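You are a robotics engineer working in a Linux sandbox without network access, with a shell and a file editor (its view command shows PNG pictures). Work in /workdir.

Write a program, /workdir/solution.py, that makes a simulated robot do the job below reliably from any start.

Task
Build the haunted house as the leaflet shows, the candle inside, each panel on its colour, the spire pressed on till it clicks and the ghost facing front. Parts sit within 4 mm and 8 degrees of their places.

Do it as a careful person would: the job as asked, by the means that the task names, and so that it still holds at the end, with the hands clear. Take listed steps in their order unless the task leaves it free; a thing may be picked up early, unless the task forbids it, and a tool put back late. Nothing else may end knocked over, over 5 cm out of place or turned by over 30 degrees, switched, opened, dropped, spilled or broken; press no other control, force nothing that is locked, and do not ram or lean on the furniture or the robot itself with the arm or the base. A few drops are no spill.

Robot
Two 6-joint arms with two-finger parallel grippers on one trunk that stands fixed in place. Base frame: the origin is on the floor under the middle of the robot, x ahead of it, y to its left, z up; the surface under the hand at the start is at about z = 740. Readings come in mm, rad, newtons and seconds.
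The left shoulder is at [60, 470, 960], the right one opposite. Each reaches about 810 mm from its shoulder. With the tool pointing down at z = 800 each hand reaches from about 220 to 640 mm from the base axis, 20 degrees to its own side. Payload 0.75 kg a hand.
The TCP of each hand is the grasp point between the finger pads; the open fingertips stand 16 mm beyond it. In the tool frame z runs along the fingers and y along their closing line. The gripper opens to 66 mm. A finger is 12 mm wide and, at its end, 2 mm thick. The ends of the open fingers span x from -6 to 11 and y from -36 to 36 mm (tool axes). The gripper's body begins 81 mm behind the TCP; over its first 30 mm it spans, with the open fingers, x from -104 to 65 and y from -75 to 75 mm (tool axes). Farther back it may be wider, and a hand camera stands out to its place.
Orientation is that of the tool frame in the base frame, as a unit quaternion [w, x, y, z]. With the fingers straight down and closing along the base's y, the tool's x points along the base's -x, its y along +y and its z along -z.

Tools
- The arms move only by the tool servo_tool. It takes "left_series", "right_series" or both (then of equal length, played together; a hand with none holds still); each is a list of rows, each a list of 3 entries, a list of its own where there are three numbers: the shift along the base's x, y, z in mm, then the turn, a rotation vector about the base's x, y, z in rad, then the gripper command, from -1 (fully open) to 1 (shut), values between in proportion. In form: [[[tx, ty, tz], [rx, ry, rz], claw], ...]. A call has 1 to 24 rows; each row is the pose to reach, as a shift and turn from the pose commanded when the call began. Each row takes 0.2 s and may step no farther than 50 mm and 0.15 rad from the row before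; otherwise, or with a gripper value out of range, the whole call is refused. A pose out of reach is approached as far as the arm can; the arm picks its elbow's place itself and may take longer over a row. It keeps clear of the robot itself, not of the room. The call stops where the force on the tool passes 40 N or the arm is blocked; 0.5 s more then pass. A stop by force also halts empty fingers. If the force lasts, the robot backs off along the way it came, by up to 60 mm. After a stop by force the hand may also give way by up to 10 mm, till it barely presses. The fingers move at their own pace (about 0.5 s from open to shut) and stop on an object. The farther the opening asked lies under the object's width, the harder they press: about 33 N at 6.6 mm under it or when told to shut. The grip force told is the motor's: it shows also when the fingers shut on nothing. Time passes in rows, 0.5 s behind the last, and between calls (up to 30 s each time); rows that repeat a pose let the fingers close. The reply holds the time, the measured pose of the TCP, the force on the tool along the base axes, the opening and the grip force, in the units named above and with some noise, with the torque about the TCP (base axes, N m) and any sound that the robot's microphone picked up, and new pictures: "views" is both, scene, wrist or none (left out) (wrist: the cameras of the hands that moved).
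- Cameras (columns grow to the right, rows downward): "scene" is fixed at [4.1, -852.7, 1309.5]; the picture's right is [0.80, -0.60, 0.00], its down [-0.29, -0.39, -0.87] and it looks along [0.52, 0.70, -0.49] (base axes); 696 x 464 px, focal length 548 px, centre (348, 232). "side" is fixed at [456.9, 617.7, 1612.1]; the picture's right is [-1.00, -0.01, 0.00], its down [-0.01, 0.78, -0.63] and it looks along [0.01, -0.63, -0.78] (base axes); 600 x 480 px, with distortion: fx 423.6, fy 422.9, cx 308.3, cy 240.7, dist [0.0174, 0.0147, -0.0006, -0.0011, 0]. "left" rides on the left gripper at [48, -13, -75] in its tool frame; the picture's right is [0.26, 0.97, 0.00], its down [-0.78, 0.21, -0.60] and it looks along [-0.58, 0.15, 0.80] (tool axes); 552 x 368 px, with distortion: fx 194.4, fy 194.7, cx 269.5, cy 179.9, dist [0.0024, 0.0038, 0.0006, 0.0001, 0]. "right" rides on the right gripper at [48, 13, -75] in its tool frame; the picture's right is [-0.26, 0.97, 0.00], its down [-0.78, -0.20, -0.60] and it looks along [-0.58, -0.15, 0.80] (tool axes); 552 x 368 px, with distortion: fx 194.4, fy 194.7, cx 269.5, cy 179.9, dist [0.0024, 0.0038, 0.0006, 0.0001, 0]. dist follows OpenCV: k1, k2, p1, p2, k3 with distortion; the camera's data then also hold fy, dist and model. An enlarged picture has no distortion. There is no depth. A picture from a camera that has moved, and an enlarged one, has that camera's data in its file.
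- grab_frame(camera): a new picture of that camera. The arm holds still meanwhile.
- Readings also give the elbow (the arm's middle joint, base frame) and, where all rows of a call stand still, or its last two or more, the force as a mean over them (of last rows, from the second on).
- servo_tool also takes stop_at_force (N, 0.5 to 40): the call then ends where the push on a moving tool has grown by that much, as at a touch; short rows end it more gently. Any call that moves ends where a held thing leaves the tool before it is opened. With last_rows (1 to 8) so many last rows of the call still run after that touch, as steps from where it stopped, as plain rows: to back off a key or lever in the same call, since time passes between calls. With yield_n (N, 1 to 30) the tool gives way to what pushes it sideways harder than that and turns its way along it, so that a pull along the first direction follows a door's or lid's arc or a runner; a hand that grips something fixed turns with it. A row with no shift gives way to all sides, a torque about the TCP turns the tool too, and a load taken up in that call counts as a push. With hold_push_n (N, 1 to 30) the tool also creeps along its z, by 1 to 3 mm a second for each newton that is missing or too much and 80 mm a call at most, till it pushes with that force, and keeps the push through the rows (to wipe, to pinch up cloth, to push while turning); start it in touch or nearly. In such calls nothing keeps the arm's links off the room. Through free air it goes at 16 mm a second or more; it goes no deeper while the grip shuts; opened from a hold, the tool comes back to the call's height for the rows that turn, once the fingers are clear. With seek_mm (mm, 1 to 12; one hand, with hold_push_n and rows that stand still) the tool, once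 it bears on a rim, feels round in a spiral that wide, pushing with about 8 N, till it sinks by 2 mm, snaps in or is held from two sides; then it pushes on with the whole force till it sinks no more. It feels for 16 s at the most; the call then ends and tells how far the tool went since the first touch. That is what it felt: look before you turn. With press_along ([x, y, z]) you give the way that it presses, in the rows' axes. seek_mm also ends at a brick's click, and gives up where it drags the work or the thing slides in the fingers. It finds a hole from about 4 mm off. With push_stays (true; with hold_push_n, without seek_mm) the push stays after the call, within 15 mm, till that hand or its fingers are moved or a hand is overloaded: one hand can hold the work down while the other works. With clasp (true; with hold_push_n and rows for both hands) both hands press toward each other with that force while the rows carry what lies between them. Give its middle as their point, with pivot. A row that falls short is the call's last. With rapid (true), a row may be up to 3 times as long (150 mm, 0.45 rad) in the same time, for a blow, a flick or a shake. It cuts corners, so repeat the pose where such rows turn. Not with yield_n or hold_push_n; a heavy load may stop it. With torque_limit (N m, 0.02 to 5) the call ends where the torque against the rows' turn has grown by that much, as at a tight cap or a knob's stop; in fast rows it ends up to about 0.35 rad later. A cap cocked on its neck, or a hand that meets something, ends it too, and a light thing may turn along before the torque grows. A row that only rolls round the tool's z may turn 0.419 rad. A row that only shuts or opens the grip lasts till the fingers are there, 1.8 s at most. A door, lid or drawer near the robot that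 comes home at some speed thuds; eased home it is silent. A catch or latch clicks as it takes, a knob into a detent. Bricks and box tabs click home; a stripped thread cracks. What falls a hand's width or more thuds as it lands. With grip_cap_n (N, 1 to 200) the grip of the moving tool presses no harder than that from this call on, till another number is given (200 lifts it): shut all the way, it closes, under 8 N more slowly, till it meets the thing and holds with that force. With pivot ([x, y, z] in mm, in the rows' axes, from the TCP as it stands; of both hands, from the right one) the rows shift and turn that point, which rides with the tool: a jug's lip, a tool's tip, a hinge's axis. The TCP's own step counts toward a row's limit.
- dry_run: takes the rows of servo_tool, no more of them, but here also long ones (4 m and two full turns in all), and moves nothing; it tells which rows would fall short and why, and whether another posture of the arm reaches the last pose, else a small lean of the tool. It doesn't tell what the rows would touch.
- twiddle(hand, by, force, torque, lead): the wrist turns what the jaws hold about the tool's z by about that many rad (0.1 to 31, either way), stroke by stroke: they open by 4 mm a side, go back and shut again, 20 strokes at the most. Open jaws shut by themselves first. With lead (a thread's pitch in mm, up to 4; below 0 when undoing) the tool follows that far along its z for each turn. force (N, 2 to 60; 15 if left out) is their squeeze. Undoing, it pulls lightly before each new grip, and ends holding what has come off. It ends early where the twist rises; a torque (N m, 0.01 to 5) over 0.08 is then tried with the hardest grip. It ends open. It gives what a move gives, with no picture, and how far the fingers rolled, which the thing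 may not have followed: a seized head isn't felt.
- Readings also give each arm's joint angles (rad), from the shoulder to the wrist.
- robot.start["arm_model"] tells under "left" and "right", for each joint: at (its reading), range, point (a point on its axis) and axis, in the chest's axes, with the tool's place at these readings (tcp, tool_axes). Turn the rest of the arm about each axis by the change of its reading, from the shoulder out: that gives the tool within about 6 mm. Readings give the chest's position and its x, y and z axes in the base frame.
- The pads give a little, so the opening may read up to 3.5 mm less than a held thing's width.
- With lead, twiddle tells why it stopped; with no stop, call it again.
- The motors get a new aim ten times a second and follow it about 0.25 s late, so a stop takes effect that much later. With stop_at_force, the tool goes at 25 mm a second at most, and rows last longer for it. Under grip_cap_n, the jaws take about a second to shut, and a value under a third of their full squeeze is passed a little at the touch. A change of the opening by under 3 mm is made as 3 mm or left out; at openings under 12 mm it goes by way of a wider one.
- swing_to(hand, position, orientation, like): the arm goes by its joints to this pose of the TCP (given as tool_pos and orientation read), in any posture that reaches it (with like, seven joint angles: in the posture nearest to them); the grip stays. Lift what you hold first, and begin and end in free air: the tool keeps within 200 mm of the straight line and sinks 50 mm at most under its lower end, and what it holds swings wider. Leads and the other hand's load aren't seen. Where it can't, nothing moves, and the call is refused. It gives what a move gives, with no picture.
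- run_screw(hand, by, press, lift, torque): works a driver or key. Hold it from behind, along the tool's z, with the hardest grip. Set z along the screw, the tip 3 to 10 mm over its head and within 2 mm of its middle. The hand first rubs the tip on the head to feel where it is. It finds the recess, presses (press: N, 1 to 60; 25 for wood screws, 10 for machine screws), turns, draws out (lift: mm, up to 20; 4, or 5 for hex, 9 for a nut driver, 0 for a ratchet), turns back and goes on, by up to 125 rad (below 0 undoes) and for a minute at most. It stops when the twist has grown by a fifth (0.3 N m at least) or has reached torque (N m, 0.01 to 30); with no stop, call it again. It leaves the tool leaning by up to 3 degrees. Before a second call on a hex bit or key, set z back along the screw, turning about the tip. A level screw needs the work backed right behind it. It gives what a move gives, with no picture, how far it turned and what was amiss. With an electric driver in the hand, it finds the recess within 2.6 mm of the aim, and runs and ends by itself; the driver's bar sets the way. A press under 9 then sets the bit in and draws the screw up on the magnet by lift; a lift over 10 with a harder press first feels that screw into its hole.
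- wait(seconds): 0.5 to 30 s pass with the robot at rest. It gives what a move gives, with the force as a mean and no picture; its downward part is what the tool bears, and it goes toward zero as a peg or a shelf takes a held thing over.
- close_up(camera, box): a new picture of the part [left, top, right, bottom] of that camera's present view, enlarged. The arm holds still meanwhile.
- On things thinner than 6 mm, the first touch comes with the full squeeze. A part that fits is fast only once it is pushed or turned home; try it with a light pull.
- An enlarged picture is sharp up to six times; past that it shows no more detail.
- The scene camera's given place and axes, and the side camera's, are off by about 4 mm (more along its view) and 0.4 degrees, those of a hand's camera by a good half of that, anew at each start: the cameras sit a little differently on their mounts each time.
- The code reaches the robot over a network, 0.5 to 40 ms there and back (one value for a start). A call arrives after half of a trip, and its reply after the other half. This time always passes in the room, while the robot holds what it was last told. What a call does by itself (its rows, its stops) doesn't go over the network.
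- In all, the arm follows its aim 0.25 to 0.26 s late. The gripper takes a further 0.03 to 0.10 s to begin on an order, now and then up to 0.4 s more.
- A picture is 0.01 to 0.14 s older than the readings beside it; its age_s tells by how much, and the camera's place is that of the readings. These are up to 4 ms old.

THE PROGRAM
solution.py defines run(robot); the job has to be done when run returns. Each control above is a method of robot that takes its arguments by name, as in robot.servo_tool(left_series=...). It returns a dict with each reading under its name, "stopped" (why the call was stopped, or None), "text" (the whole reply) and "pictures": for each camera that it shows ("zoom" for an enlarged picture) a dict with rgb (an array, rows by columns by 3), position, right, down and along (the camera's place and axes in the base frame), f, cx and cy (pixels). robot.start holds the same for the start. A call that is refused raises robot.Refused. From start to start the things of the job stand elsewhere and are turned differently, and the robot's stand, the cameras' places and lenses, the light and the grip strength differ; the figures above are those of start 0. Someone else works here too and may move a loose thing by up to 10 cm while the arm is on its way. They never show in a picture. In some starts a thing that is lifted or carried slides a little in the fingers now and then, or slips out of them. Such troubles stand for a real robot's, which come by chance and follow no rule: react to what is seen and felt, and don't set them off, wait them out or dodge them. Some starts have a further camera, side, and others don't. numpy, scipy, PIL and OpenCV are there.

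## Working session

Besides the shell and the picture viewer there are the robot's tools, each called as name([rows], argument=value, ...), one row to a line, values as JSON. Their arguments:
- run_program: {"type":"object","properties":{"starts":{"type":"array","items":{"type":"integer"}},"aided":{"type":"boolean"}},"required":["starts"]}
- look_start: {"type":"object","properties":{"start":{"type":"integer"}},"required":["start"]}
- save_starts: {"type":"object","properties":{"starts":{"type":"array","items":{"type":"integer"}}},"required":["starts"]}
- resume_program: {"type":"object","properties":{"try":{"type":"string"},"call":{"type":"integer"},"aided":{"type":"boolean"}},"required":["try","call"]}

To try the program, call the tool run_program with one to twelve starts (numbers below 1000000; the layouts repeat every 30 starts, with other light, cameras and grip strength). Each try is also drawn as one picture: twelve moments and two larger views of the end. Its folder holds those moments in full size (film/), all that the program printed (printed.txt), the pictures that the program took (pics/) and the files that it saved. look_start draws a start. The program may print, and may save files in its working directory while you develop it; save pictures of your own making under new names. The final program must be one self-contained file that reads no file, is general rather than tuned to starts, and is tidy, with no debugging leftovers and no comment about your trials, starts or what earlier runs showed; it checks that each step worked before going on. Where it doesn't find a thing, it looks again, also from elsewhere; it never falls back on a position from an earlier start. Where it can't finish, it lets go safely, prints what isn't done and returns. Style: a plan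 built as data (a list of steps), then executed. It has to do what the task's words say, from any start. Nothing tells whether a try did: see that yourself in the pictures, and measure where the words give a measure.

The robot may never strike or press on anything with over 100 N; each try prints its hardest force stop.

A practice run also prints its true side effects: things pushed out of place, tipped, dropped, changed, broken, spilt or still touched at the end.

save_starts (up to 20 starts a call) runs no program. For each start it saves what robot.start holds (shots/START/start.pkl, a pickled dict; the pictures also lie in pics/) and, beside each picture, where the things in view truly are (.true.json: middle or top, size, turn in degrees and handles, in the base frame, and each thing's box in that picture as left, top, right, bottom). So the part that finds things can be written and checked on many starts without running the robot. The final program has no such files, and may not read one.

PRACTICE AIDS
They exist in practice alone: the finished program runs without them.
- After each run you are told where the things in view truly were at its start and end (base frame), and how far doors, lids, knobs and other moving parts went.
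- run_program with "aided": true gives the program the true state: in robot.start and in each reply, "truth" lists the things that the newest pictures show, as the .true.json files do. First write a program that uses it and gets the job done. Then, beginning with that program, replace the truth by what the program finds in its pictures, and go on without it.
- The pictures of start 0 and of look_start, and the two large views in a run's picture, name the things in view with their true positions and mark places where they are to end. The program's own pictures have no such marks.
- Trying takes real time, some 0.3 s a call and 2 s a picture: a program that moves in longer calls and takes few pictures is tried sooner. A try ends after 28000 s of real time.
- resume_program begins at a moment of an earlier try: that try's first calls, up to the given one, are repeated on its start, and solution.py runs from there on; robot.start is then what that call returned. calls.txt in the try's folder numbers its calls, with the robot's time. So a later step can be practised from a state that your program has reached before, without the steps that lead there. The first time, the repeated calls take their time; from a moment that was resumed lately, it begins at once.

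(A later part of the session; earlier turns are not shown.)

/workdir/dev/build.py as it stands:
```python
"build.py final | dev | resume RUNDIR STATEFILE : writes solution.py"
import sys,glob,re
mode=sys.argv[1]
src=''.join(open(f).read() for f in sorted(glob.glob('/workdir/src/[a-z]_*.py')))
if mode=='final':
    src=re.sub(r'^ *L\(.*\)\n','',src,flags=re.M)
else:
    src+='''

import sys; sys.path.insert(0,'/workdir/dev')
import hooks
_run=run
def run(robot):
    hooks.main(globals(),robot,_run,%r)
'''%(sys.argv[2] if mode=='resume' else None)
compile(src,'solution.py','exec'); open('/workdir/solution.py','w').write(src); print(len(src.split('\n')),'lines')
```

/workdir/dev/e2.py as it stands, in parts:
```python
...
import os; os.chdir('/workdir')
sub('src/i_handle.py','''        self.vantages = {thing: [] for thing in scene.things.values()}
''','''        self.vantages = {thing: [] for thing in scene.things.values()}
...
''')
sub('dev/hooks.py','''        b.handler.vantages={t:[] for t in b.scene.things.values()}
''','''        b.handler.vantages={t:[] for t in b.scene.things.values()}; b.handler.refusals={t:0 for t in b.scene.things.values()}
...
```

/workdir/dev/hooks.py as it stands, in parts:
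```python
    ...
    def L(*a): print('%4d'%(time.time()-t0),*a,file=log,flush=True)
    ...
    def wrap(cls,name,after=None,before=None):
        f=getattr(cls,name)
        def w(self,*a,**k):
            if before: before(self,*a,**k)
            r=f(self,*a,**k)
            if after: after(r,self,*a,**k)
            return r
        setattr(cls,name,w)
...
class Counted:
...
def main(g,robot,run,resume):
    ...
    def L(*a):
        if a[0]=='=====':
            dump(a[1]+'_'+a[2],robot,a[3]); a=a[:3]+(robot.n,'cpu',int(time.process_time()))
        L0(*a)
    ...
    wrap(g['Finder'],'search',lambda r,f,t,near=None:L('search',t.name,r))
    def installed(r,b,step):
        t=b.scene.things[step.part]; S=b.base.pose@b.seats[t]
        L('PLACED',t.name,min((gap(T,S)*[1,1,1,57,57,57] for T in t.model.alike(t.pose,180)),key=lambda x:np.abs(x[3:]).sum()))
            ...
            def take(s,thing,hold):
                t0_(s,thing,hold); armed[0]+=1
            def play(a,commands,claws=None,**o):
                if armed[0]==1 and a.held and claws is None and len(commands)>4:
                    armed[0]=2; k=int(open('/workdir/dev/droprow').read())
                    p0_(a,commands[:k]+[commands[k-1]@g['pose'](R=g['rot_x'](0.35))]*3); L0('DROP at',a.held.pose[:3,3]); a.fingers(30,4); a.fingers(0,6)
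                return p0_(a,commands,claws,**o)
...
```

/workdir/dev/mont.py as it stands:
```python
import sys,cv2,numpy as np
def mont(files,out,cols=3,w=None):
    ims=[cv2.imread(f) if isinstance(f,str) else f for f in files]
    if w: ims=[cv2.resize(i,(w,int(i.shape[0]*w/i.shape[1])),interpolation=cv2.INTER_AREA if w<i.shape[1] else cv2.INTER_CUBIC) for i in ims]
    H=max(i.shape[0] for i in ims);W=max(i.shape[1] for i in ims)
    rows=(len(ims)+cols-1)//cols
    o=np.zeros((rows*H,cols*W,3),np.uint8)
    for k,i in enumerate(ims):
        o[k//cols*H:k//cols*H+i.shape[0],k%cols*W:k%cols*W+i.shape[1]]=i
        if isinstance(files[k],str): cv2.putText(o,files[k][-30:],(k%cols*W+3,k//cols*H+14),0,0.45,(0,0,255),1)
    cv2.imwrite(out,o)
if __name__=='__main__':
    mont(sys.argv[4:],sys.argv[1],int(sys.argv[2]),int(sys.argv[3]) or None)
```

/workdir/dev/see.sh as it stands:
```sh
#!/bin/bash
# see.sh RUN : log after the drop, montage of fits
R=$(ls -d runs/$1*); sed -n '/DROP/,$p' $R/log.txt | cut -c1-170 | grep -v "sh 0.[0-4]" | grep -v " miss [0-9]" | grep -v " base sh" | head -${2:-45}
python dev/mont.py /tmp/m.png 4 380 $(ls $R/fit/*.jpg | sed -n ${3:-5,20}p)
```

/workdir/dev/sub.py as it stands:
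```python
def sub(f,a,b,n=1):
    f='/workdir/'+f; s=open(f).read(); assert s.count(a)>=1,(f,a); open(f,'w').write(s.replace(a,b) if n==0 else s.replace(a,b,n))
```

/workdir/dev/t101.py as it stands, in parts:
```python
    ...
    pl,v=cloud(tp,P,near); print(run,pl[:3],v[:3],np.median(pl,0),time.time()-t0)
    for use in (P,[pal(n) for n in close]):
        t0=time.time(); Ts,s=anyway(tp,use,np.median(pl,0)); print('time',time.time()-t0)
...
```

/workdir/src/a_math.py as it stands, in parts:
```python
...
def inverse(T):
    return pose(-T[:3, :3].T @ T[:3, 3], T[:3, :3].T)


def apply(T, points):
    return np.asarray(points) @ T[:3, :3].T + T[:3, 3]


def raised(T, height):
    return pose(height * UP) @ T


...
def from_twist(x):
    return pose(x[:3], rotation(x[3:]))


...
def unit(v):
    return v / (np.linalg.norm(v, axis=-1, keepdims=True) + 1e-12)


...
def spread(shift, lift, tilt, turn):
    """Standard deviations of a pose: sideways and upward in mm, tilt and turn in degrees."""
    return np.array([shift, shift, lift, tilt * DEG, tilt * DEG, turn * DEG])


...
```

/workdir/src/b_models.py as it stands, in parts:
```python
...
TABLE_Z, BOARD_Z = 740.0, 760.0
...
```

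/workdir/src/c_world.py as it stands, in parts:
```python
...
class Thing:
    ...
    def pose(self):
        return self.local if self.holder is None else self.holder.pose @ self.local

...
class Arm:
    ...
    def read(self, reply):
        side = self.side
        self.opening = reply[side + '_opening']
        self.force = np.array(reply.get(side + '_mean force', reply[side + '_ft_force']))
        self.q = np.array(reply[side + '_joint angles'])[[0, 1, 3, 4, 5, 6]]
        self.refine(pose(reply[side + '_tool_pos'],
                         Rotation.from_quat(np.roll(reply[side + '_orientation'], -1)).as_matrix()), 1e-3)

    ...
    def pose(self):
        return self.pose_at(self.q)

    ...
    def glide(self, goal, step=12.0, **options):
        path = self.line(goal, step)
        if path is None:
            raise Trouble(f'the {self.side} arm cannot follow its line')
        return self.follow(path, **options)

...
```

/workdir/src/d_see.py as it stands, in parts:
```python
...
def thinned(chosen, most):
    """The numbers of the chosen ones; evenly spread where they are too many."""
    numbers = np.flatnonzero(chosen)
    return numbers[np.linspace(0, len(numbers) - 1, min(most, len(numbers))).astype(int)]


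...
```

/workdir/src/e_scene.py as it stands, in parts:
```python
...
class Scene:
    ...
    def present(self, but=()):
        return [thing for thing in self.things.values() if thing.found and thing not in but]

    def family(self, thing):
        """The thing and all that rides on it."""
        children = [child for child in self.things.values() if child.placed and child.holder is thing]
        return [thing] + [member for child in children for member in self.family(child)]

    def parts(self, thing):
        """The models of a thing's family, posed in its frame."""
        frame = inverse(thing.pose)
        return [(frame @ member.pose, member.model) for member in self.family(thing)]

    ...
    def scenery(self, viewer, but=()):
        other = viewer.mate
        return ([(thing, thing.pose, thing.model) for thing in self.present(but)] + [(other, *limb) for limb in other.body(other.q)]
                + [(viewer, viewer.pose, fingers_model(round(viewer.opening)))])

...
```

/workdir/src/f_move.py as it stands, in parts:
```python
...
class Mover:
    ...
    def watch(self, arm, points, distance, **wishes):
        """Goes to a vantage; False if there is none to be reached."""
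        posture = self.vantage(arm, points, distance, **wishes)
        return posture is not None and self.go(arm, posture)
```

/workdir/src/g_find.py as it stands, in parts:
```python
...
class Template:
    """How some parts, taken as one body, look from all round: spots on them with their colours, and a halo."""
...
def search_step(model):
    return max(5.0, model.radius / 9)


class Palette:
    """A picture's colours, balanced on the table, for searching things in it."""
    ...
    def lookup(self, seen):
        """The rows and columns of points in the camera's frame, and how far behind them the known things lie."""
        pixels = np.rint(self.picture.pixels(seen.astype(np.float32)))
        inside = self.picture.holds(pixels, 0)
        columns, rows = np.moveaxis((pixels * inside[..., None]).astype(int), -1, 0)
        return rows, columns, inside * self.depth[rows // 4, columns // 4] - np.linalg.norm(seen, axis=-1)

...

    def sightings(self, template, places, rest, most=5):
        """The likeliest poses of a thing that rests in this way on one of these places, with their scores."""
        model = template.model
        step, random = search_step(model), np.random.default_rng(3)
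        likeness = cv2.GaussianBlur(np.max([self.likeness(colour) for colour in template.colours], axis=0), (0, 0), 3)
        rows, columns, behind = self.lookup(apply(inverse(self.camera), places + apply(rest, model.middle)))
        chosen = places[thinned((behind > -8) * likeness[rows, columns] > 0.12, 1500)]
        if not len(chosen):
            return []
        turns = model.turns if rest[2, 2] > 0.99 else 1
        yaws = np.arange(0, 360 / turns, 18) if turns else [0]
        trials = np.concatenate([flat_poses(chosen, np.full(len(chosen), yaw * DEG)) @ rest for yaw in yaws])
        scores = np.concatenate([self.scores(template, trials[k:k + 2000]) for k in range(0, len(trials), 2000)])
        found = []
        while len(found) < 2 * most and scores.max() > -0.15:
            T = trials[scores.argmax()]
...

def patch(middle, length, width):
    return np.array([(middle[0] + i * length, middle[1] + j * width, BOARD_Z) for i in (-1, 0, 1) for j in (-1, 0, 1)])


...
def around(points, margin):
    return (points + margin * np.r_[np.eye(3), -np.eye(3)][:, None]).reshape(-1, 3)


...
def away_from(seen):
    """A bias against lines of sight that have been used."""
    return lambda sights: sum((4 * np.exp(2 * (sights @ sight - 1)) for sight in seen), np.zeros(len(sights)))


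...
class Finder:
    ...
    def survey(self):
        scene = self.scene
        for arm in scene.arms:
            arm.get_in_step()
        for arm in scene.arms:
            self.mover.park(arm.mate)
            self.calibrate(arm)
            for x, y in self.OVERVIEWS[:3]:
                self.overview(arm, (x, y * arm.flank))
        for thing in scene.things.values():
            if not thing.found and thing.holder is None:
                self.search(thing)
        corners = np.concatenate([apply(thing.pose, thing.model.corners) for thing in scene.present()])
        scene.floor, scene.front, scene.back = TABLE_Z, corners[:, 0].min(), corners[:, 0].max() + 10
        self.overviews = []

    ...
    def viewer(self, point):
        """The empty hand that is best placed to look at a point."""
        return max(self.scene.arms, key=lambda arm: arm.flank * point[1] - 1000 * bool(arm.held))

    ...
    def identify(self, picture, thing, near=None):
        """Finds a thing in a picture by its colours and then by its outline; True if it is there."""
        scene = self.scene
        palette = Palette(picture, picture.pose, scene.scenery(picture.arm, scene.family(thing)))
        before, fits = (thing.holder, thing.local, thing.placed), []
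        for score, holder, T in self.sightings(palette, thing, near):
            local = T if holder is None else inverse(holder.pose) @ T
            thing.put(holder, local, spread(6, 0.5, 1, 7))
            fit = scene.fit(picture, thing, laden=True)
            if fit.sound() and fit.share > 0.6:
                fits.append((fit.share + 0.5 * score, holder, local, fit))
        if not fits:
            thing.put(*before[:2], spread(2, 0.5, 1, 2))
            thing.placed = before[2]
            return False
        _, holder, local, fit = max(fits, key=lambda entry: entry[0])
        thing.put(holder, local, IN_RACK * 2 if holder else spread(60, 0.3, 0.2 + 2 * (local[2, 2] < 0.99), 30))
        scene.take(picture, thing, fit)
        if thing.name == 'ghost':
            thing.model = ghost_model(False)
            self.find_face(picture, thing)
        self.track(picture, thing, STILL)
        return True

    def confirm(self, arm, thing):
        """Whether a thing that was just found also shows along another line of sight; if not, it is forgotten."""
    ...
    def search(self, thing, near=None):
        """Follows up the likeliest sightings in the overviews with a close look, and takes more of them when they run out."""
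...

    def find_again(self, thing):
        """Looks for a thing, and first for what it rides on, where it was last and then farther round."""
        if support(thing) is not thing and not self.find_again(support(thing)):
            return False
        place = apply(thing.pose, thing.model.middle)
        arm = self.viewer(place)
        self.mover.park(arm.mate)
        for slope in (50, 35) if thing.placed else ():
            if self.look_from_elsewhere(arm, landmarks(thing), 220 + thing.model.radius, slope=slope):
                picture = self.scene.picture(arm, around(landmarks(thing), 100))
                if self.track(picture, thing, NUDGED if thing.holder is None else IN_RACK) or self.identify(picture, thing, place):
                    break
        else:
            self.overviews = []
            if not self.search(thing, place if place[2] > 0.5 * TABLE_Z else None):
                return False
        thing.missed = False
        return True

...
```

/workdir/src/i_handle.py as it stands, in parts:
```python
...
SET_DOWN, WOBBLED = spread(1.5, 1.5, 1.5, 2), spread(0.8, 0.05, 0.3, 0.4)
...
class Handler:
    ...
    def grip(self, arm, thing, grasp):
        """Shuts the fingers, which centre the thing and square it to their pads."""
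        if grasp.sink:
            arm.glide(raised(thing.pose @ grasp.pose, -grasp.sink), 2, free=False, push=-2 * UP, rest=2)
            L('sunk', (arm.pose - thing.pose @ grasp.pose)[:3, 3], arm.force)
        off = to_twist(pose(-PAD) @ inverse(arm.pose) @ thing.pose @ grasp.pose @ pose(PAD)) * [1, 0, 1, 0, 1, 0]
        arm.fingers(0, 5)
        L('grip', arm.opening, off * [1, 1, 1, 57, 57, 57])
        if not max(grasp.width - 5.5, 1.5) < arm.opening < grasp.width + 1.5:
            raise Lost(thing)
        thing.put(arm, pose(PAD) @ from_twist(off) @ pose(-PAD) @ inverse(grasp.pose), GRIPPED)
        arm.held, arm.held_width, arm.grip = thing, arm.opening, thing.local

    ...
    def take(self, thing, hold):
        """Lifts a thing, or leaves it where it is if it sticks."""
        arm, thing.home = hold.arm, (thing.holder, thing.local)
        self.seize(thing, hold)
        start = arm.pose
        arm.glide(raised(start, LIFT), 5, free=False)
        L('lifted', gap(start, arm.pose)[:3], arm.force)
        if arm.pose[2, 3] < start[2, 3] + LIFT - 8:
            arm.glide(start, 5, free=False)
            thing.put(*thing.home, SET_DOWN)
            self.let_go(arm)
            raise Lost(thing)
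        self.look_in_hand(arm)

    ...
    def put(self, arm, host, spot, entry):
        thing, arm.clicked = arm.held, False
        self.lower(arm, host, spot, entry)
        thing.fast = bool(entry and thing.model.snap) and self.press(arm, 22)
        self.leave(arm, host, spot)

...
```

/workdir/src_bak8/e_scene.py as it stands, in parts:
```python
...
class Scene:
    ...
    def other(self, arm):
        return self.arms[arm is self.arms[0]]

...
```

```bash
cd /workdir/dev && sed -i "s/^for run,name,over,close,near in .*/for run,name,over,close,near in (('047_start208','tree',(5,11,13,15),(16,18,12),(583,311)),('047_start208','tree',(5,11,13,15),(6,14,36),(583,311)),('047_start208','tree',(5,11,13,15),(12,9,8),(583,311))):/; s/for use in (P,\[pal(n) for n in close\]):/for use in ([pal(n) for n in close],):/; s/\[:6\]:/[:4]:/" t101.py && python t101.py
```

```text
047_start208 [[511. 281. 792.]
 [539. 288. 785.]
 [504. 288. 799.]] [3.3 3.3 3.3] [525. 295. 799.] 0.44826579093933105
time 1.6030449867248535
  0.49 [536.7 289.4 789.5] [-9.7 -2.6  0.1] [-1.7  5.9 -7.9] share 0.87 n 142 su 15 [536.9 291.7 793.9]
  0.48 [533.1 293.5 795.2] [-9.1 -3.9 -1.3] [ 1.4 -5.8  8.1] share 0.92 n 151 su 5 [533.6 294.  797.6]
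  0.48 [535.3 290.8 792. ] [-9.4 -3.2 -0.9] [ 1.4 -6.3  7.6] share 0.91 n 160 su 11 [535.4 292.7 795.5]
  0.48 [522.4 296.9 804.3] [-3.  -7.  -6.5] [-0.2  6.9 -7.3] share 0.30 n 36 su 1 [522.7 295.9 805.6]
047_start208 [[511. 281. 792.]
 [539. 288. 785.]
 [504. 288. 799.]] [3.3 3.3 3.3] [525. 295. 799.] 0.4473247528076172
time 1.5018787384033203
  0.53 [533.7 294.  798.2] [-8.9 -4.3 -1.7] [ 0.8 -5.1  8.5] share 0.82 n 189 su 1 [532.3 292.9 800.5]
  0.53 [532.4 294.3 798.3] [-8.8 -4.5 -1.7] [ 0.8 -4.9  8.7] share 0.88 n 143 su 1 [532.1 293.4 799.5]
  0.52 [532.4 294.5 797. ] [-8.8 -4.4 -1.6] [-0.8  4.9 -8.7] share 0.88 n 165 su 2 [532.1 293.2 799.8]
  0.50 [532.9 292.6 796.3] [-9.1 -3.9 -1.5] [-0.6  4.8 -8.7] share 0.88 n 166 su 2 [532.1 293.  800. ]
047_start208 [[511. 281. 792.]
 [539. 288. 785.]
 [504. 288. 799.]] [3.3 3.3 3.3] [525. 295. 799.] 0.4111003875732422
time 0.8472285270690918
  0.53 [532.1 293.2 795.6] [-8.9 -4.5 -0.9] [-2.5  6.4 -7.3] share 0.85 n 192 su 13 [532.2 294.8 797.3]
  0.52 [532.8 293.9 796.4] [-9.1 -4.  -1.1] [-1.2  5.1 -8.5] share 0.84 n 192 su 2 [532.2 294.9 797.4]
  0.51 [534.2 294.6 797.4] [-8.9 -4.1 -1.8] [ 1.6 -6.7  7.2] share 0.86 n 189 su 11 [532.2 295.2 798. ]
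  0.51 [533.  294.  795.8] [-9.  -4.1 -1.3] [ 1.  -4.7  8.7] share 0.84 n 191 su 1 [532.2 294.9 797.4]
```

```bash
cd /workdir && cat > /tmp/p.py <<'EOF'
import sys; sys.path.insert(0,'dev')
from sub import sub
sub('src/g_find.py','''    def sightings(self, template, places, rest, most=5):
        """The likeliest poses of a thing that rests in this way on one of these places, with their scores."""
        model = template.model
        step, random = search_step(model), np.random.default_rng(3)
        likeness = cv2.GaussianBlur(np.max([self.likeness(colour) for colour in template.colours], axis=0), (0, 0), 3)
        rows, columns, behind = self.lookup(apply(inverse(self.camera), places + apply(rest, model.middle)))
        chosen = places[thinned((behind > -8) * likeness[rows, columns] > 0.12, 1500)]
''','''    def votes(self, template, points):
        """How well the template's colours show at each point; 0 where it is hidden."""
        likeness = cv2.GaussianBlur(np.max([self.likeness(colour) for colour in template.colours], axis=0), (0, 0), 3)
        rows, columns, behind = self.lookup(apply(inverse(self.camera), points))
        return (behind > -8) * (likeness[rows, columns] - 0.12)

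    def sightings(self, template, places, rest, most=5):
        """The likeliest poses of a thing that rests in this way on one of these places, with their scores."""
        model = template.model
        step, random = search_step(model), np.random.default_rng(3)
        chosen = places[thinned(self.votes(template, places + apply(rest, model.middle)) > 0, 1500)]
''')
sub('src/g_find.py','''def patch(middle, length, width):''','''def leanings(template, palettes, place):
    """The likeliest poses, in any turn, of a thing that shows near a place in all these pictures, with their scores."""
    random, centre = np.random.default_rng(3), pose(-template.middle)
    found = [(0, pose(place, R)) for R in Rotation.random(200, random).as_matrix()]
    for size, kept in ((2, 80), (1, 50), (0.7, 30), (0.5, 20), (0.35, 16), (0.2, 12), (0.1, 12)):
        noise = random.normal(size=(80, 6)) * size * np.repeat([0.12 * template.radius, 0.3], 3) * (np.arange(80) > 0)[:, None]
        steps = np.array([from_twist(twist) for twist in noise])
        for k, (_, T) in enumerate(found):
            scores = np.mean([palette.scores(template, T @ steps @ centre) for palette in palettes], axis=0)
            found[k] = scores.max(), T @ steps[scores.argmax()]
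        found = sorted(found, key=lambda entry: -entry[0])[:kept]
    return [(score, T @ centre) for score, T in found]


def patch(middle, length, width):''')
sub('src/g_find.py','''        scene = self.scene
        palette = Palette(picture, picture.pose, scene.scenery(picture.arm, scene.family(thing)))
        before, fits = (thing.holder, thing.local, thing.placed), []
        for score, holder, T in self.sightings(palette, thing, near):
            local = T if holder is None else inverse(holder.pose) @ T
            thing.put(holder, local, spread(6, 0.5, 1, 7))
''','''        palette = Palette(picture, picture.pose, self.scene.scenery(picture.arm, self.scene.family(thing)))
        return self.choose(picture, thing, self.sightings(palette, thing, near))

    def choose(self, picture, thing, sightings, askew=0.0):
        """Takes the sighting whose outline fits best; True if one does. Askew is the further doubt if it does not rest level."""
        scene, before, fits = self.scene, (thing.holder, thing.local, thing.placed), []
        for score, holder, T in sightings:
            local = T if holder is None else inverse(holder.pose) @ T
            thing.put(holder, local, spread(6, 0.5, 1, 7) + askew)
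''')
sub('src/g_find.py','''spread(60, 0.3, 0.2 + 2 * (local[2, 2] < 0.99), 30))''','''spread(60, 0.3, 0.2 + 2 * (local[2, 2] < 0.99), 30) + 6 * askew)''')
sub('src/g_find.py','''    def find_again(self, thing):''','''    def search_askew(self, thing, near):
        """Looks from three sides at where the overviews show a fallen thing's colours, as it may lean on something."""
        scene, template, ticks = self.scene, Template(self.scene.parts(thing)), np.arange(-170, 171, 7)
        known = [(other, other.pose, other.model) for other in scene.present()]
        places = np.stack(np.meshgrid(near[0] + ticks, near[1] + ticks, TABLE_Z + np.arange(3, 130, 7)), -1).reshape(-1, 3)
        votes = sum(Palette(picture, camera, hands + known).votes(template, places) for picture, camera, hands in self.overviews)
        place = np.median(places[np.argsort(-votes)[:30]], axis=0)
        arm, points, seen, palettes = self.viewer(place), around(place, 0.7 * template.radius), [], []
        for _ in range(3):
            if self.mover.watch(arm, points, 200 + template.radius, slope=45, bias=away_from(seen)):
                picture = scene.picture(arm, around(points, 45))
                palettes.append(Palette(picture, picture.pose, scene.scenery(arm)))
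                seen.append(unit(place - picture.pose[:3, 3]))
        if len(palettes) < 2:
            return False
        # A panel's outline does not tell its top from its foot, so it has to be still fairly upright.
        found = [(score, None, T) for score, T in leanings(template, palettes, place) if 'panel' not in thing.name or T[2, 2] > 0.3]
        return self.choose(scene.picture(arm, around(points, 45)), thing, found, spread(0, 4, 5, 0)) and self.confirm(arm, thing)

    def find_again(self, thing):''')
sub('src/g_find.py','''            if not self.search(thing, place if place[2] > 0.5 * TABLE_Z else None):
                return False
''','''            near = place if place[2] > 0.5 * TABLE_Z else None
            if not (self.search(thing, near) or thing.home and self.overviews and self.search_askew(thing, place)):
                return False
''')
sub('src/i_handle.py','''            arm.glide(raised(thing.pose @ grasp.pose, -grasp.sink), 2,''','''            arm.glide(thing.pose @ pose((0, grasp.sink, 0)) @ grasp.pose, 2,''')
sub('src/i_handle.py','''        arm, thing.home = hold.arm, (thing.holder, thing.local)
''','''        arm, origin = hold.arm, (thing.holder, thing.local)
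        thing.home = thing.home or origin
''')
sub('src/i_handle.py','''            thing.put(*thing.home, SET_DOWN)''','''            thing.put(*origin, SET_DOWN)''')
sub('dev/hooks.py','''    def installed(r,b,step):''','''    wrap(g['Finder'],'search_askew',lambda r,f,t,near:L('askew',t.name,r,t.pose[:3,3],t.pose[:3,2]*10))
    def installed(r,b,step):''')
EOF
python /tmp/p.py && python dev/build.py resume '041_start*/state/*install_fence_2.pkl,041_start*/state/*install_tree.pkl' && grep -n "\.home" src/*.py | cut -c1-170
```

```text
2726 lines
src/c_world.py:48:        self.home, self.missed, self.fast = None, False, False
src/g_find.py:236:        for board in map(self.scene.things.get, ['base', *RACKED]) if thing.home else ():
src/g_find.py:247:        for rest in model.rests if thing.home or thing.name == 'ghost' else model.rests[:1]:
src/g_find.py:353:            if not (self.search(thing, near) or thing.home and self.overviews and self.search_askew(thing, place)):
src/i_handle.py:149:        thing.home = thing.home or origin
src/j_build.py:133:        host, spot = thing.home
```

resume_program(try="041_start209", call=868)

```text
start 209: the program ran to its end; ended at 1572 s after 106 calls; force stops 0; side effects: none; picture: runs/049_start209/film.png
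truly, at the start (base frame, mm): haunted house base middle [512.0, -25.0, 761.0], turned 101.0 degrees; battery candle middle [321.0, 148.0, 767.0], turned 160.0 degrees; corner post middle [570.0, -265.0, 810.0], turned -85.0 degrees; corner post middle [576.0, -322.0, 810.0], turned -85.0 degrees; corner post middle [581.0, -380.0, 810.0], turned -85.0 degrees; corner post middle [587.0, -438.0, 810.0], turned -85.0 degrees; door panel middle [533.0, 380.0, 795.0], turned -74.0 degrees; bat panel middle [441.0, 354.0, 795.0], turned -74.0 degrees; cat panel middle [579.0, 393.0, 795.0], turned -74.0 degrees; web panel middle [487.0, 367.0, 795.0], turned -74.0 degrees; ceiling plate middle [307.0, 380.0, 784.0], turned 92.0 degrees; house roof middle [354.0, -313.0, 775.0], turned 55.0 degrees; bare tree middle [616.0, 274.0, 811.0], turned -74.0 degrees; little ghost middle [535.0, -520.0, 754.0], turned -167.0 degrees; picket fence middle [477.0, 235.0, 773.0], turned -74.0 degrees; picket fence middle [546.0, 255.0, 773.0], turned -74.0 degrees
truly, at the end (base frame, mm): haunted house base middle [361.0, 15.0, 761.0], turned 96.0 degrees; corner post middle [377.0, -33.0, 822.0], turned 6.0 degrees; corner post middle [366.0, 66.0, 822.0], turned 6.0 degrees; corner post middle [277.0, -43.0, 822.0], turned 5.0 degrees; corner post middle [267.0, 56.0, 822.0], turned 6.0 degrees; bat panel middle [317.0, 60.0, 821.0], turned 6.0 degrees; cat panel middle [327.0, -38.0, 821.0], turned 6.0 degrees; web panel middle [272.0, 6.0, 821.0], turned -84.0 degrees; ceiling plate middle [321.0, 11.0, 916.0], turned -84.0 degrees; house roof middle [321.0, 11.0, 913.0], turned -174.0 degrees; bare tree middle [332.0, -96.0, 823.0], turned -84.0 degrees; little ghost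 middle [375.0, 123.0, 792.0], turned 96.0 degrees; picket fence middle [465.0, -59.0, 785.0], turned 96.0 degrees; picket fence middle [447.0, 110.0, 785.0], turned -84.0 degrees; toy pumpkin middle [422.0, -29.0, 792.0], turned 68.0 degrees; roof spire middle [321.0, 11.0, 968.0], turned -76.0 degrees
the fence 2 slipped out; trying again
The haunted house is built.
time 141 cpu 18
```

resume_program(try="041_start208", call=705)

```text
start 208: the program ran to its end; ended at 1410 s after 124 calls; force stops 0; side effects: none; picture: runs/050_start208/film.png
truly, at the start (base frame, mm): haunted house base middle [501.0, -8.0, 761.0], turned -70.0 degrees; battery candle middle [316.0, 204.0, 767.0], turned -87.0 degrees; corner post middle [580.0, -240.0, 810.0], turned -85.0 degrees; corner post middle [585.0, -298.0, 810.0], turned -85.0 degrees; corner post middle [590.0, -356.0, 810.0], turned -85.0 degrees; corner post middle [595.0, -414.0, 810.0], turned -85.0 degrees; door panel middle [546.0, 410.0, 795.0], turned -77.0 degrees; bat panel middle [453.0, 387.0, 795.0], turned -77.0 degrees; cat panel middle [593.0, 421.0, 795.0], turned -77.0 degrees; web panel middle [500.0, 399.0, 795.0], turned -77.0 degrees; ceiling plate middle [321.0, 342.0, 784.0], turned 80.0 degrees; house roof middle [356.0, -334.0, 775.0], turned -16.0 degrees; bare tree middle [624.0, 301.0, 811.0], turned -77.0 degrees; little ghost middle [525.0, -390.0, 780.0], turned -85.0 degrees; picket fence middle [484.0, 267.0, 773.0], turned -77.0 degrees; picket fence middle [554.0, 284.0, 773.0], turned -77.0 degrees
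truly, at the end (base frame, mm): haunted house base middle [370.0, 45.0, 761.0], turned -58.0 degrees; corner post middle [335.0, 82.0, 822.0], turned -59.0 degrees; corner post middle [387.0, -3.0, 822.0], turned -58.0 degrees; corner post middle [420.0, 134.0, 822.0], turned -149.0 degrees; corner post middle [473.0, 49.0, 822.0], turned -150.0 degrees; door panel middle [361.0, 40.0, 821.0], turned -58.0 degrees; cat panel middle [377.0, 108.0, 821.0], turned 31.0 degrees; ceiling plate middle [404.0, 65.0, 916.0], turned -59.0 degrees; house roof middle [404.0, 64.0, 913.0], turned 121.0 degrees; bare tree middle [348.0, 157.0, 823.0], turned 122.0 degrees; little ghost middle [404.0, -59.0, 792.0], turned -59.0 degrees; picket fence middle [484.0, 268.0, 773.0], turned -76.0 degrees; picket fence middle [554.0, 284.0, 773.0], turned -77.0 degrees; toy pumpkin middle [295.0, 58.0, 792.0], turned 42.0 degrees; roof spire middle [404.0, 65.0, 969.0], turned 80.0 degrees; slotted block middle [540.0, 344.0, 750.0], turned -77.0 degrees
the tree slipped out; trying again
The haunted house is built.
time 204 cpu 33
```

```bash
cd /workdir; for r in 049 050; do bash dev/see.sh $r 400 | grep -v " p[0-9]"; echo; done
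```

```text
  23 DROP at [514.4 204.  824.6]
  24 TROUBLE the fence 2 slipped out
  39 search fence 2 True
  44 route fence 2 13.4 14.0 [('left', array([ 342.,   -2., 1100.]), array([-21., -11.,  13.])), ('right', array([444., 108., 772.]), array([-14.,   0.,  23.]))]
  47 stops [np.float64(110.0), 40.0]
  54 reach miss [-0.5  0.5 -0.7] [-0.1 -0.4 -0.1]
  55 sunk [-0.4  0.9 -5.7] [-0.3 -0.1  8.2]
  56 grip 51.7 [-0.9  0.  -5.7 -0.  -0.4 -0. ]
  57 lifted [-1.4 -0.7 29.6] [ 0.5  0.3 -2.2]
  68 stops [np.float64(110.0), np.float64(57.5), 40.0]
  78 reach miss [-0.6  0.3  0.3] [ 0.2 -0.  -0. ]
  79 grip 5.1 [-0.7  0.   0.3 -0.  -0.2 -0. ]
  84 route fence 2 4.5 14.0 [('right', array([ 329.,  106., 1048.]), array([-15.,  -0.,  22.])), ('left', array([444., 108., 772.]), array([-28.,   0.,  23.]))]
  95 stops [np.float64(110.0), 40.0]
 105 reach miss [ 0.5  0.3 -0.3] [-0.2  0.2  0.1]
 106 grip 5.3 [ 0.5  0.  -0.3  0.  -0.2 -0. ]
 130    at 0 left [ 0.3  0.5 -0.1] [-0.4 -0.2  2.3]
 131 is down [ 0.4  0.1  0.2 -0.3  0.   0.1]
 136 PLACED fence 2 [-0.2  0.2 -0.6  0.3 -0.   0.1]
 141 END 974 cpu 18

  27 DROP at [582.  311.6 861.9]
  28 TROUBLE the tree slipped out
 121 search tree False
 144 askew tree True [578.  304.1 800.2] [-9.8 -2.  -0.5]
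 144 route tree 1.8 14.0 [('left', array([346., 160., 772.]), array([ 0.,  0., 52.]))]
 146 stops [np.float64(57.5), 40.0]
 156 reach miss [-0.8  0.3 -0. ] [ 0.1 -0.1 -0.1]
 157 grip 5.0 [-0.8  0.  -0.  -0.  -0.1  0. ]
 159 lifted [ 0.5 -0.2 30.8] [ 0.2 -0.7 -2.7]
 190    at 0 left [0.4 0.4 0.4] [-2.4  2.5  3.3]
 190 is down [ 0.5  0.   0.4 -0.3  0.   0.5]
 197 PLACED tree [-0.4  0.2 -0.4 -0.2 -0.   0.1]
 204 END 829 cpu 33
```

```bash
cd /workdir && cat > /tmp/p.py <<'EOF'
import sys; sys.path.insert(0,'dev')
from sub import sub
sub('dev/hooks.py','''k=int(open('/workdir/dev/droprow').read())''','''rr=np.random.default_rng(int(time.time()*1000)%100000); k=int(rr.integers(2,min(len(commands),11)+1)); L0('DROP row',k,len(commands))''')
sub('dev/hooks.py','''g['rot_x'](0.35)''','''g['rot_x'](rr.uniform(-.3,.3))''')
EOF
python /tmp/p.py; python dev/build.py resume '041_start*/state/*install_fence_2.pkl,041_start*/state/*install_tree.pkl,041_start*/state/*install_*panel.pkl'; ls runs/041_start208/state/ | grep panel
```

```text
2726 lines
0342_install_yellow_panel.pkl
0342_slide_panel_rack.pkl
0383_install_green_panel.pkl
0425_install_orange_panel.pkl
0466_install_purple_panel.pkl
```

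resume_program(try="041_start208", call=705)

```text
start 208: the program ran to its end; ended at 1428 s after 129 calls; force stops 0; side effects: none; picture: runs/051_start208/film.png
truly, at the start (base frame, mm): haunted house base middle [501.0, -8.0, 761.0], turned -70.0 degrees; battery candle middle [316.0, 204.0, 767.0], turned -87.0 degrees; corner post middle [580.0, -240.0, 810.0], turned -85.0 degrees; corner post middle [585.0, -298.0, 810.0], turned -85.0 degrees; corner post middle [590.0, -356.0, 810.0], turned -85.0 degrees; corner post middle [595.0, -414.0, 810.0], turned -85.0 degrees; door panel middle [546.0, 410.0, 795.0], turned -77.0 degrees; bat panel middle [453.0, 387.0, 795.0], turned -77.0 degrees; cat panel middle [593.0, 421.0, 795.0], turned -77.0 degrees; web panel middle [500.0, 399.0, 795.0], turned -77.0 degrees; ceiling plate middle [321.0, 342.0, 784.0], turned 80.0 degrees; house roof middle [356.0, -334.0, 775.0], turned -16.0 degrees; bare tree middle [624.0, 301.0, 811.0], turned -77.0 degrees; little ghost middle [525.0, -390.0, 780.0], turned -85.0 degrees; picket fence middle [484.0, 267.0, 773.0], turned -77.0 degrees; picket fence middle [554.0, 284.0, 773.0], turned -77.0 degrees
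truly, at the end (base frame, mm): haunted house base middle [370.0, 45.0, 761.0], turned -58.0 degrees; corner post middle [335.0, 82.0, 822.0], turned -59.0 degrees; corner post middle [387.0, -3.0, 822.0], turned -58.0 degrees; corner post middle [420.0, 134.0, 822.0], turned -149.0 degrees; corner post middle [473.0, 49.0, 822.0], turned -150.0 degrees; door panel middle [361.0, 40.0, 821.0], turned -58.0 degrees; cat panel middle [377.0, 108.0, 821.0], turned 31.0 degrees; ceiling plate middle [404.0, 65.0, 916.0], turned -59.0 degrees; house roof middle [404.0, 64.0, 913.0], turned 121.0 degrees; bare tree middle [348.0, 158.0, 823.0], turned -58.0 degrees; little ghost middle [404.0, -59.0, 792.0], turned -59.0 degrees; picket fence middle [484.0, 267.0, 773.0], turned -77.0 degrees; picket fence middle [554.0, 284.0, 773.0], turned -77.0 degrees; toy pumpkin middle [295.0, 58.0, 792.0], turned 42.0 degrees; roof spire middle [404.0, 65.0, 969.0], turned 80.0 degrees; slotted block middle [540.0, 344.0, 750.0], turned -77.0 degrees
the tree slipped out; trying again
The haunted house is built.
time 212 cpu 37
```

resume_program(try="041_start209", call=868)

```text
start 209: the program ran to its end; ended at 1519 s after 74 calls; force stops 0; side effects: none; picture: runs/052_start209/film.png
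truly, at the start (base frame, mm): haunted house base middle [512.0, -25.0, 761.0], turned 101.0 degrees; battery candle middle [321.0, 148.0, 767.0], turned 160.0 degrees; corner post middle [570.0, -265.0, 810.0], turned -85.0 degrees; corner post middle [576.0, -322.0, 810.0], turned -85.0 degrees; corner post middle [581.0, -380.0, 810.0], turned -85.0 degrees; corner post middle [587.0, -438.0, 810.0], turned -85.0 degrees; door panel middle [533.0, 380.0, 795.0], turned -74.0 degrees; bat panel middle [441.0, 354.0, 795.0], turned -74.0 degrees; cat panel middle [579.0, 393.0, 795.0], turned -74.0 degrees; web panel middle [487.0, 367.0, 795.0], turned -74.0 degrees; ceiling plate middle [307.0, 380.0, 784.0], turned 92.0 degrees; house roof middle [354.0, -313.0, 775.0], turned 55.0 degrees; bare tree middle [616.0, 274.0, 811.0], turned -74.0 degrees; little ghost middle [535.0, -520.0, 754.0], turned -167.0 degrees; picket fence middle [477.0, 235.0, 773.0], turned -74.0 degrees; picket fence middle [546.0, 255.0, 773.0], turned -74.0 degrees
truly, at the end (base frame, mm): haunted house base middle [361.0, 15.0, 761.0], turned 96.0 degrees; corner post middle [377.0, -33.0, 822.0], turned 6.0 degrees; corner post middle [366.0, 66.0, 822.0], turned 6.0 degrees; corner post middle [277.0, -43.0, 822.0], turned 5.0 degrees; corner post middle [267.0, 56.0, 822.0], turned 6.0 degrees; bat panel middle [317.0, 60.0, 821.0], turned 6.0 degrees; cat panel middle [327.0, -38.0, 821.0], turned 6.0 degrees; web panel middle [272.0, 6.0, 821.0], turned -84.0 degrees; ceiling plate middle [321.0, 11.0, 916.0], turned -84.0 degrees; house roof middle [321.0, 11.0, 913.0], turned -174.0 degrees; bare tree middle [332.0, -96.0, 823.0], turned -84.0 degrees; little ghost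 middle [375.0, 123.0, 792.0], turned 96.0 degrees; picket fence middle [465.0, -59.0, 785.0], turned 96.0 degrees; picket fence middle [447.0, 110.0, 785.0], turned -84.0 degrees; toy pumpkin middle [422.0, -29.0, 792.0], turned 68.0 degrees; roof spire middle [321.0, 11.0, 968.0], turned -76.0 degrees
the fence 2 slipped out; trying again
The haunted house is built.
time 90 cpu 7
```

```bash
cd /workdir; for r in 051 052; do bash dev/see.sh $r 400 | grep -v " p[0-9]" | grep -v "stops\|reach miss\|lifted\| at 0"; echo; done
```

```text
  29 DROP row 7 56
  33 DROP at [573.5 336.1 897.4]
  34   SOUND heard: thud
  35 TROUBLE the tree slipped out
 126 search tree False
 149 askew tree True [567.  316.1 775.4] [-0.  -9.9  1.4]
 149 route tree 2.6 14.0 [('left', array([346., 160., 772.]), array([11.,  0., 84.]))]
 165 grip 5.0 [ 0.6 -0.   0.3  0.   0.1  0. ]
 198 is down [ 0.4  0.7  0.3 -0.2 -0.   0.2]
 204 PLACED tree [-0.5 -0.2  0.  -0.2  0.1 -0.4]
 212 END 834 cpu 37

  20 DROP row 5 12
  22 DROP at [521.6 210.4 803.4]
  23 TROUBLE the fence 2 slipped out
  47 search fence 2 True
  48 route fence 2 0.4 14.0 [('left', array([444., 108., 772.]), array([-14.,   0.,  23.]))]
  59 grip 5.3 [ 0.5 -0.   0.5  0.   0.1 -0. ]
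  79 is down [-0.2  0.1  0.1 -0.1  0.3  0.1]
  84 PLACED fence 2 [-0.3  0.3 -0.5 -0.2 -0.2 -0.1]
  90 END 942 cpu 7
```

```bash
cd /workdir && cat > /tmp/p.py <<'EOF'
import sys; sys.path.insert(0,'dev')
from sub import sub
sub('dev/hooks.py','''t0_(s,thing,hold); armed[0]+=1''','''t0_(s,thing,hold); armed[0]=1+(thing in armed); armed.append(thing)''')
EOF
python /tmp/p.py; echo 3 > dev/nsteps
```

```text
(no output)
```

resume_program(try="041_start208", call=383)

```text
start 208: the program ran to its end; ended at 1208 s after 252 calls; force stops 0; side effects: none; picture: runs/053_start208/film.png
truly, at the start (base frame, mm): haunted house base middle [501.0, -8.0, 761.0], turned -70.0 degrees; battery candle middle [316.0, 204.0, 767.0], turned -87.0 degrees; corner post middle [580.0, -240.0, 810.0], turned -85.0 degrees; corner post middle [585.0, -298.0, 810.0], turned -85.0 degrees; corner post middle [590.0, -356.0, 810.0], turned -85.0 degrees; corner post middle [595.0, -414.0, 810.0], turned -85.0 degrees; door panel middle [546.0, 410.0, 795.0], turned -77.0 degrees; bat panel middle [453.0, 387.0, 795.0], turned -77.0 degrees; cat panel middle [593.0, 421.0, 795.0], turned -77.0 degrees; web panel middle [500.0, 399.0, 795.0], turned -77.0 degrees; ceiling plate middle [321.0, 342.0, 784.0], turned 80.0 degrees; house roof middle [356.0, -334.0, 775.0], turned -16.0 degrees; bare tree middle [624.0, 301.0, 811.0], turned -77.0 degrees; little ghost middle [525.0, -390.0, 780.0], turned -85.0 degrees; picket fence middle [484.0, 267.0, 773.0], turned -77.0 degrees; picket fence middle [554.0, 284.0, 773.0], turned -77.0 degrees
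truly, at the end (base frame, mm): haunted house base middle [370.0, 45.0, 761.0], turned -58.0 degrees; battery candle middle [403.0, 66.0, 785.0], turned 21.0 degrees; corner post middle [335.0, 82.0, 822.0], turned -58.0 degrees; corner post middle [387.0, -4.0, 822.0], turned -58.0 degrees; corner post middle [420.0, 134.0, 822.0], turned -149.0 degrees; corner post middle [473.0, 49.0, 822.0], turned -148.0 degrees; door panel middle [557.0, 430.0, 795.0], turned -82.0 degrees; bat panel middle [462.0, 417.0, 795.0], turned -82.0 degrees; cat panel middle [377.0, 109.0, 821.0], turned 32.0 degrees; web panel middle [437.0, 262.0, 755.0], turned -75.0 degrees; ceiling plate middle [321.0, 342.0, 784.0], turned 80.0 degrees; house roof middle [356.0, -334.0, 775.0], turned -16.0 degrees; bare tree middle [627.0, 315.0, 811.0], turned -81.0 degrees; little ghost middle [525.0, -390.0, 780.0], turned -85.0 degrees; picket fence middle [485.0, 294.0, 773.0], turned -81.0 degrees; picket fence middle [556.0, 305.0, 773.0], turned -82.0 degrees
the green panel slipped out; trying again
there is no way to move the green panel; trying again
there is no way to move the green panel; trying again
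there is no way to move the green panel; trying again
the purple panel is not where it was; trying again
there is no way to move the green panel; trying again
there is no way to move the green panel; trying again
there is no way to move the green panel; trying again
there is no way to move the green panel; trying again
Stopped: the green panel is nowhere to be seen. Not done: install green panel, install orange panel, install purple panel
time 335 cpu 65
```

```bash
cd /workdir; for r in 053; do bash dev/see.sh $r 600 5,16 | grep -v " p[0-9]" | grep -v "stops\|reach miss\|lifted\| at [0-9]"; echo; done
```

```text
  23 DROP row 10 25
  25 DROP at [517.6 279.4 840.7]
  27 TROUBLE the green panel slipped out
  76 search green panel False
  94 askew green panel True [388.5 250.1 742. ] [9.2 2.2 3.2]
  95 route green panel inf 14.0 [('left', array([444.,  94., 772.]), array([-18.,   0.,  63.]))]
  95 route green panel inf 6.0 [('left', array([444.,  94., 772.]), array([-18.,   0.,  63.]))]
  95 TROUBLE there is no way to move the green panel
  97 route green panel inf 14.0 [('left', array([444.,  94., 772.]), array([-18.,   0.,  63.]))]
  97 route green panel inf 6.0 [('left', array([444.,  94., 772.]), array([-18.,   0.,  63.]))]
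 114 tow [ 5.9  8.2  0.   0.   0.  -2.2]
 131 grip 2.8 [-0.2  0.   0.3  0.   0.  -0. ]
 133 towed [ 7.6 11.5  0. ] [ 8.5 13.6  0. ] -2.5857277282336435 [-4.3 -1.5  1.3]
 143 TROUBLE there is no way to move the green panel
 150 route green panel inf 14.0 [('left', array([445.,  94., 772.]), array([-18.,   0.,  63.]))]
 150 route green panel inf 6.0 [('left', array([445.,  94., 772.]), array([-18.,   0.,  63.]))]
 150 TROUBLE there is no way to move the green panel
 153 route green panel inf 14.0 [('left', array([445.,  94., 772.]), array([-18.,   0.,  63.]))]
 153 route green panel inf 6.0 [('left', array([445.,  94., 772.]), array([-18.,   0.,  63.]))]
 156 tow [-1.8 11.7  0.   0.   0.  -2.1]
 160 TROUBLE the purple panel is not where it was
 168 TROUBLE there is no way to move the green panel
 173 route green panel inf 14.0 [('left', array([445.,  94., 772.]), array([-18.,   0.,  63.]))]
 173 route green panel inf 6.0 [('left', array([445.,  94., 772.]), array([-18.,   0.,  63.]))]
 173 TROUBLE there is no way to move the green panel
 176 route green panel inf 14.0 [('left', array([445.,  94., 772.]), array([-18.,   0.,  63.]))]
 176 route green panel inf 6.0 [('left', array([445.,  94., 772.]), array([-18.,   0.,  63.]))]
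 179 tow [ 1.  11.3  0.   0.   0.  -2.3]
 192 grip 2.8 [ 0.7 -0.   0.9  0.   0.1  0. ]
 194 towed [ 2.9 14.5 -0. ] [ 3.5 17.1  0. ] -2.7066219133624156 [ 2.7 -4.  -0.8]
 203 TROUBLE there is no way to move the green panel
 208 route green panel inf 14.0 [('left', array([445.,  94., 772.]), array([-18.,   0.,  63.]))]
 208 route green panel inf 6.0 [('left', array([445.,  94., 772.]), array([-18.,   0.,  63.]))]
 208 TROUBLE there is no way to move the green panel
 260 search green panel False
 274 askew green panel False [389.  251.1 741.8] [9.3 2.4 2.8]
 319 search green panel False
 331 askew green panel False [389.  251.1 741.8] [9.3 2.4 2.8]
 335 END 635 cpu 65
```

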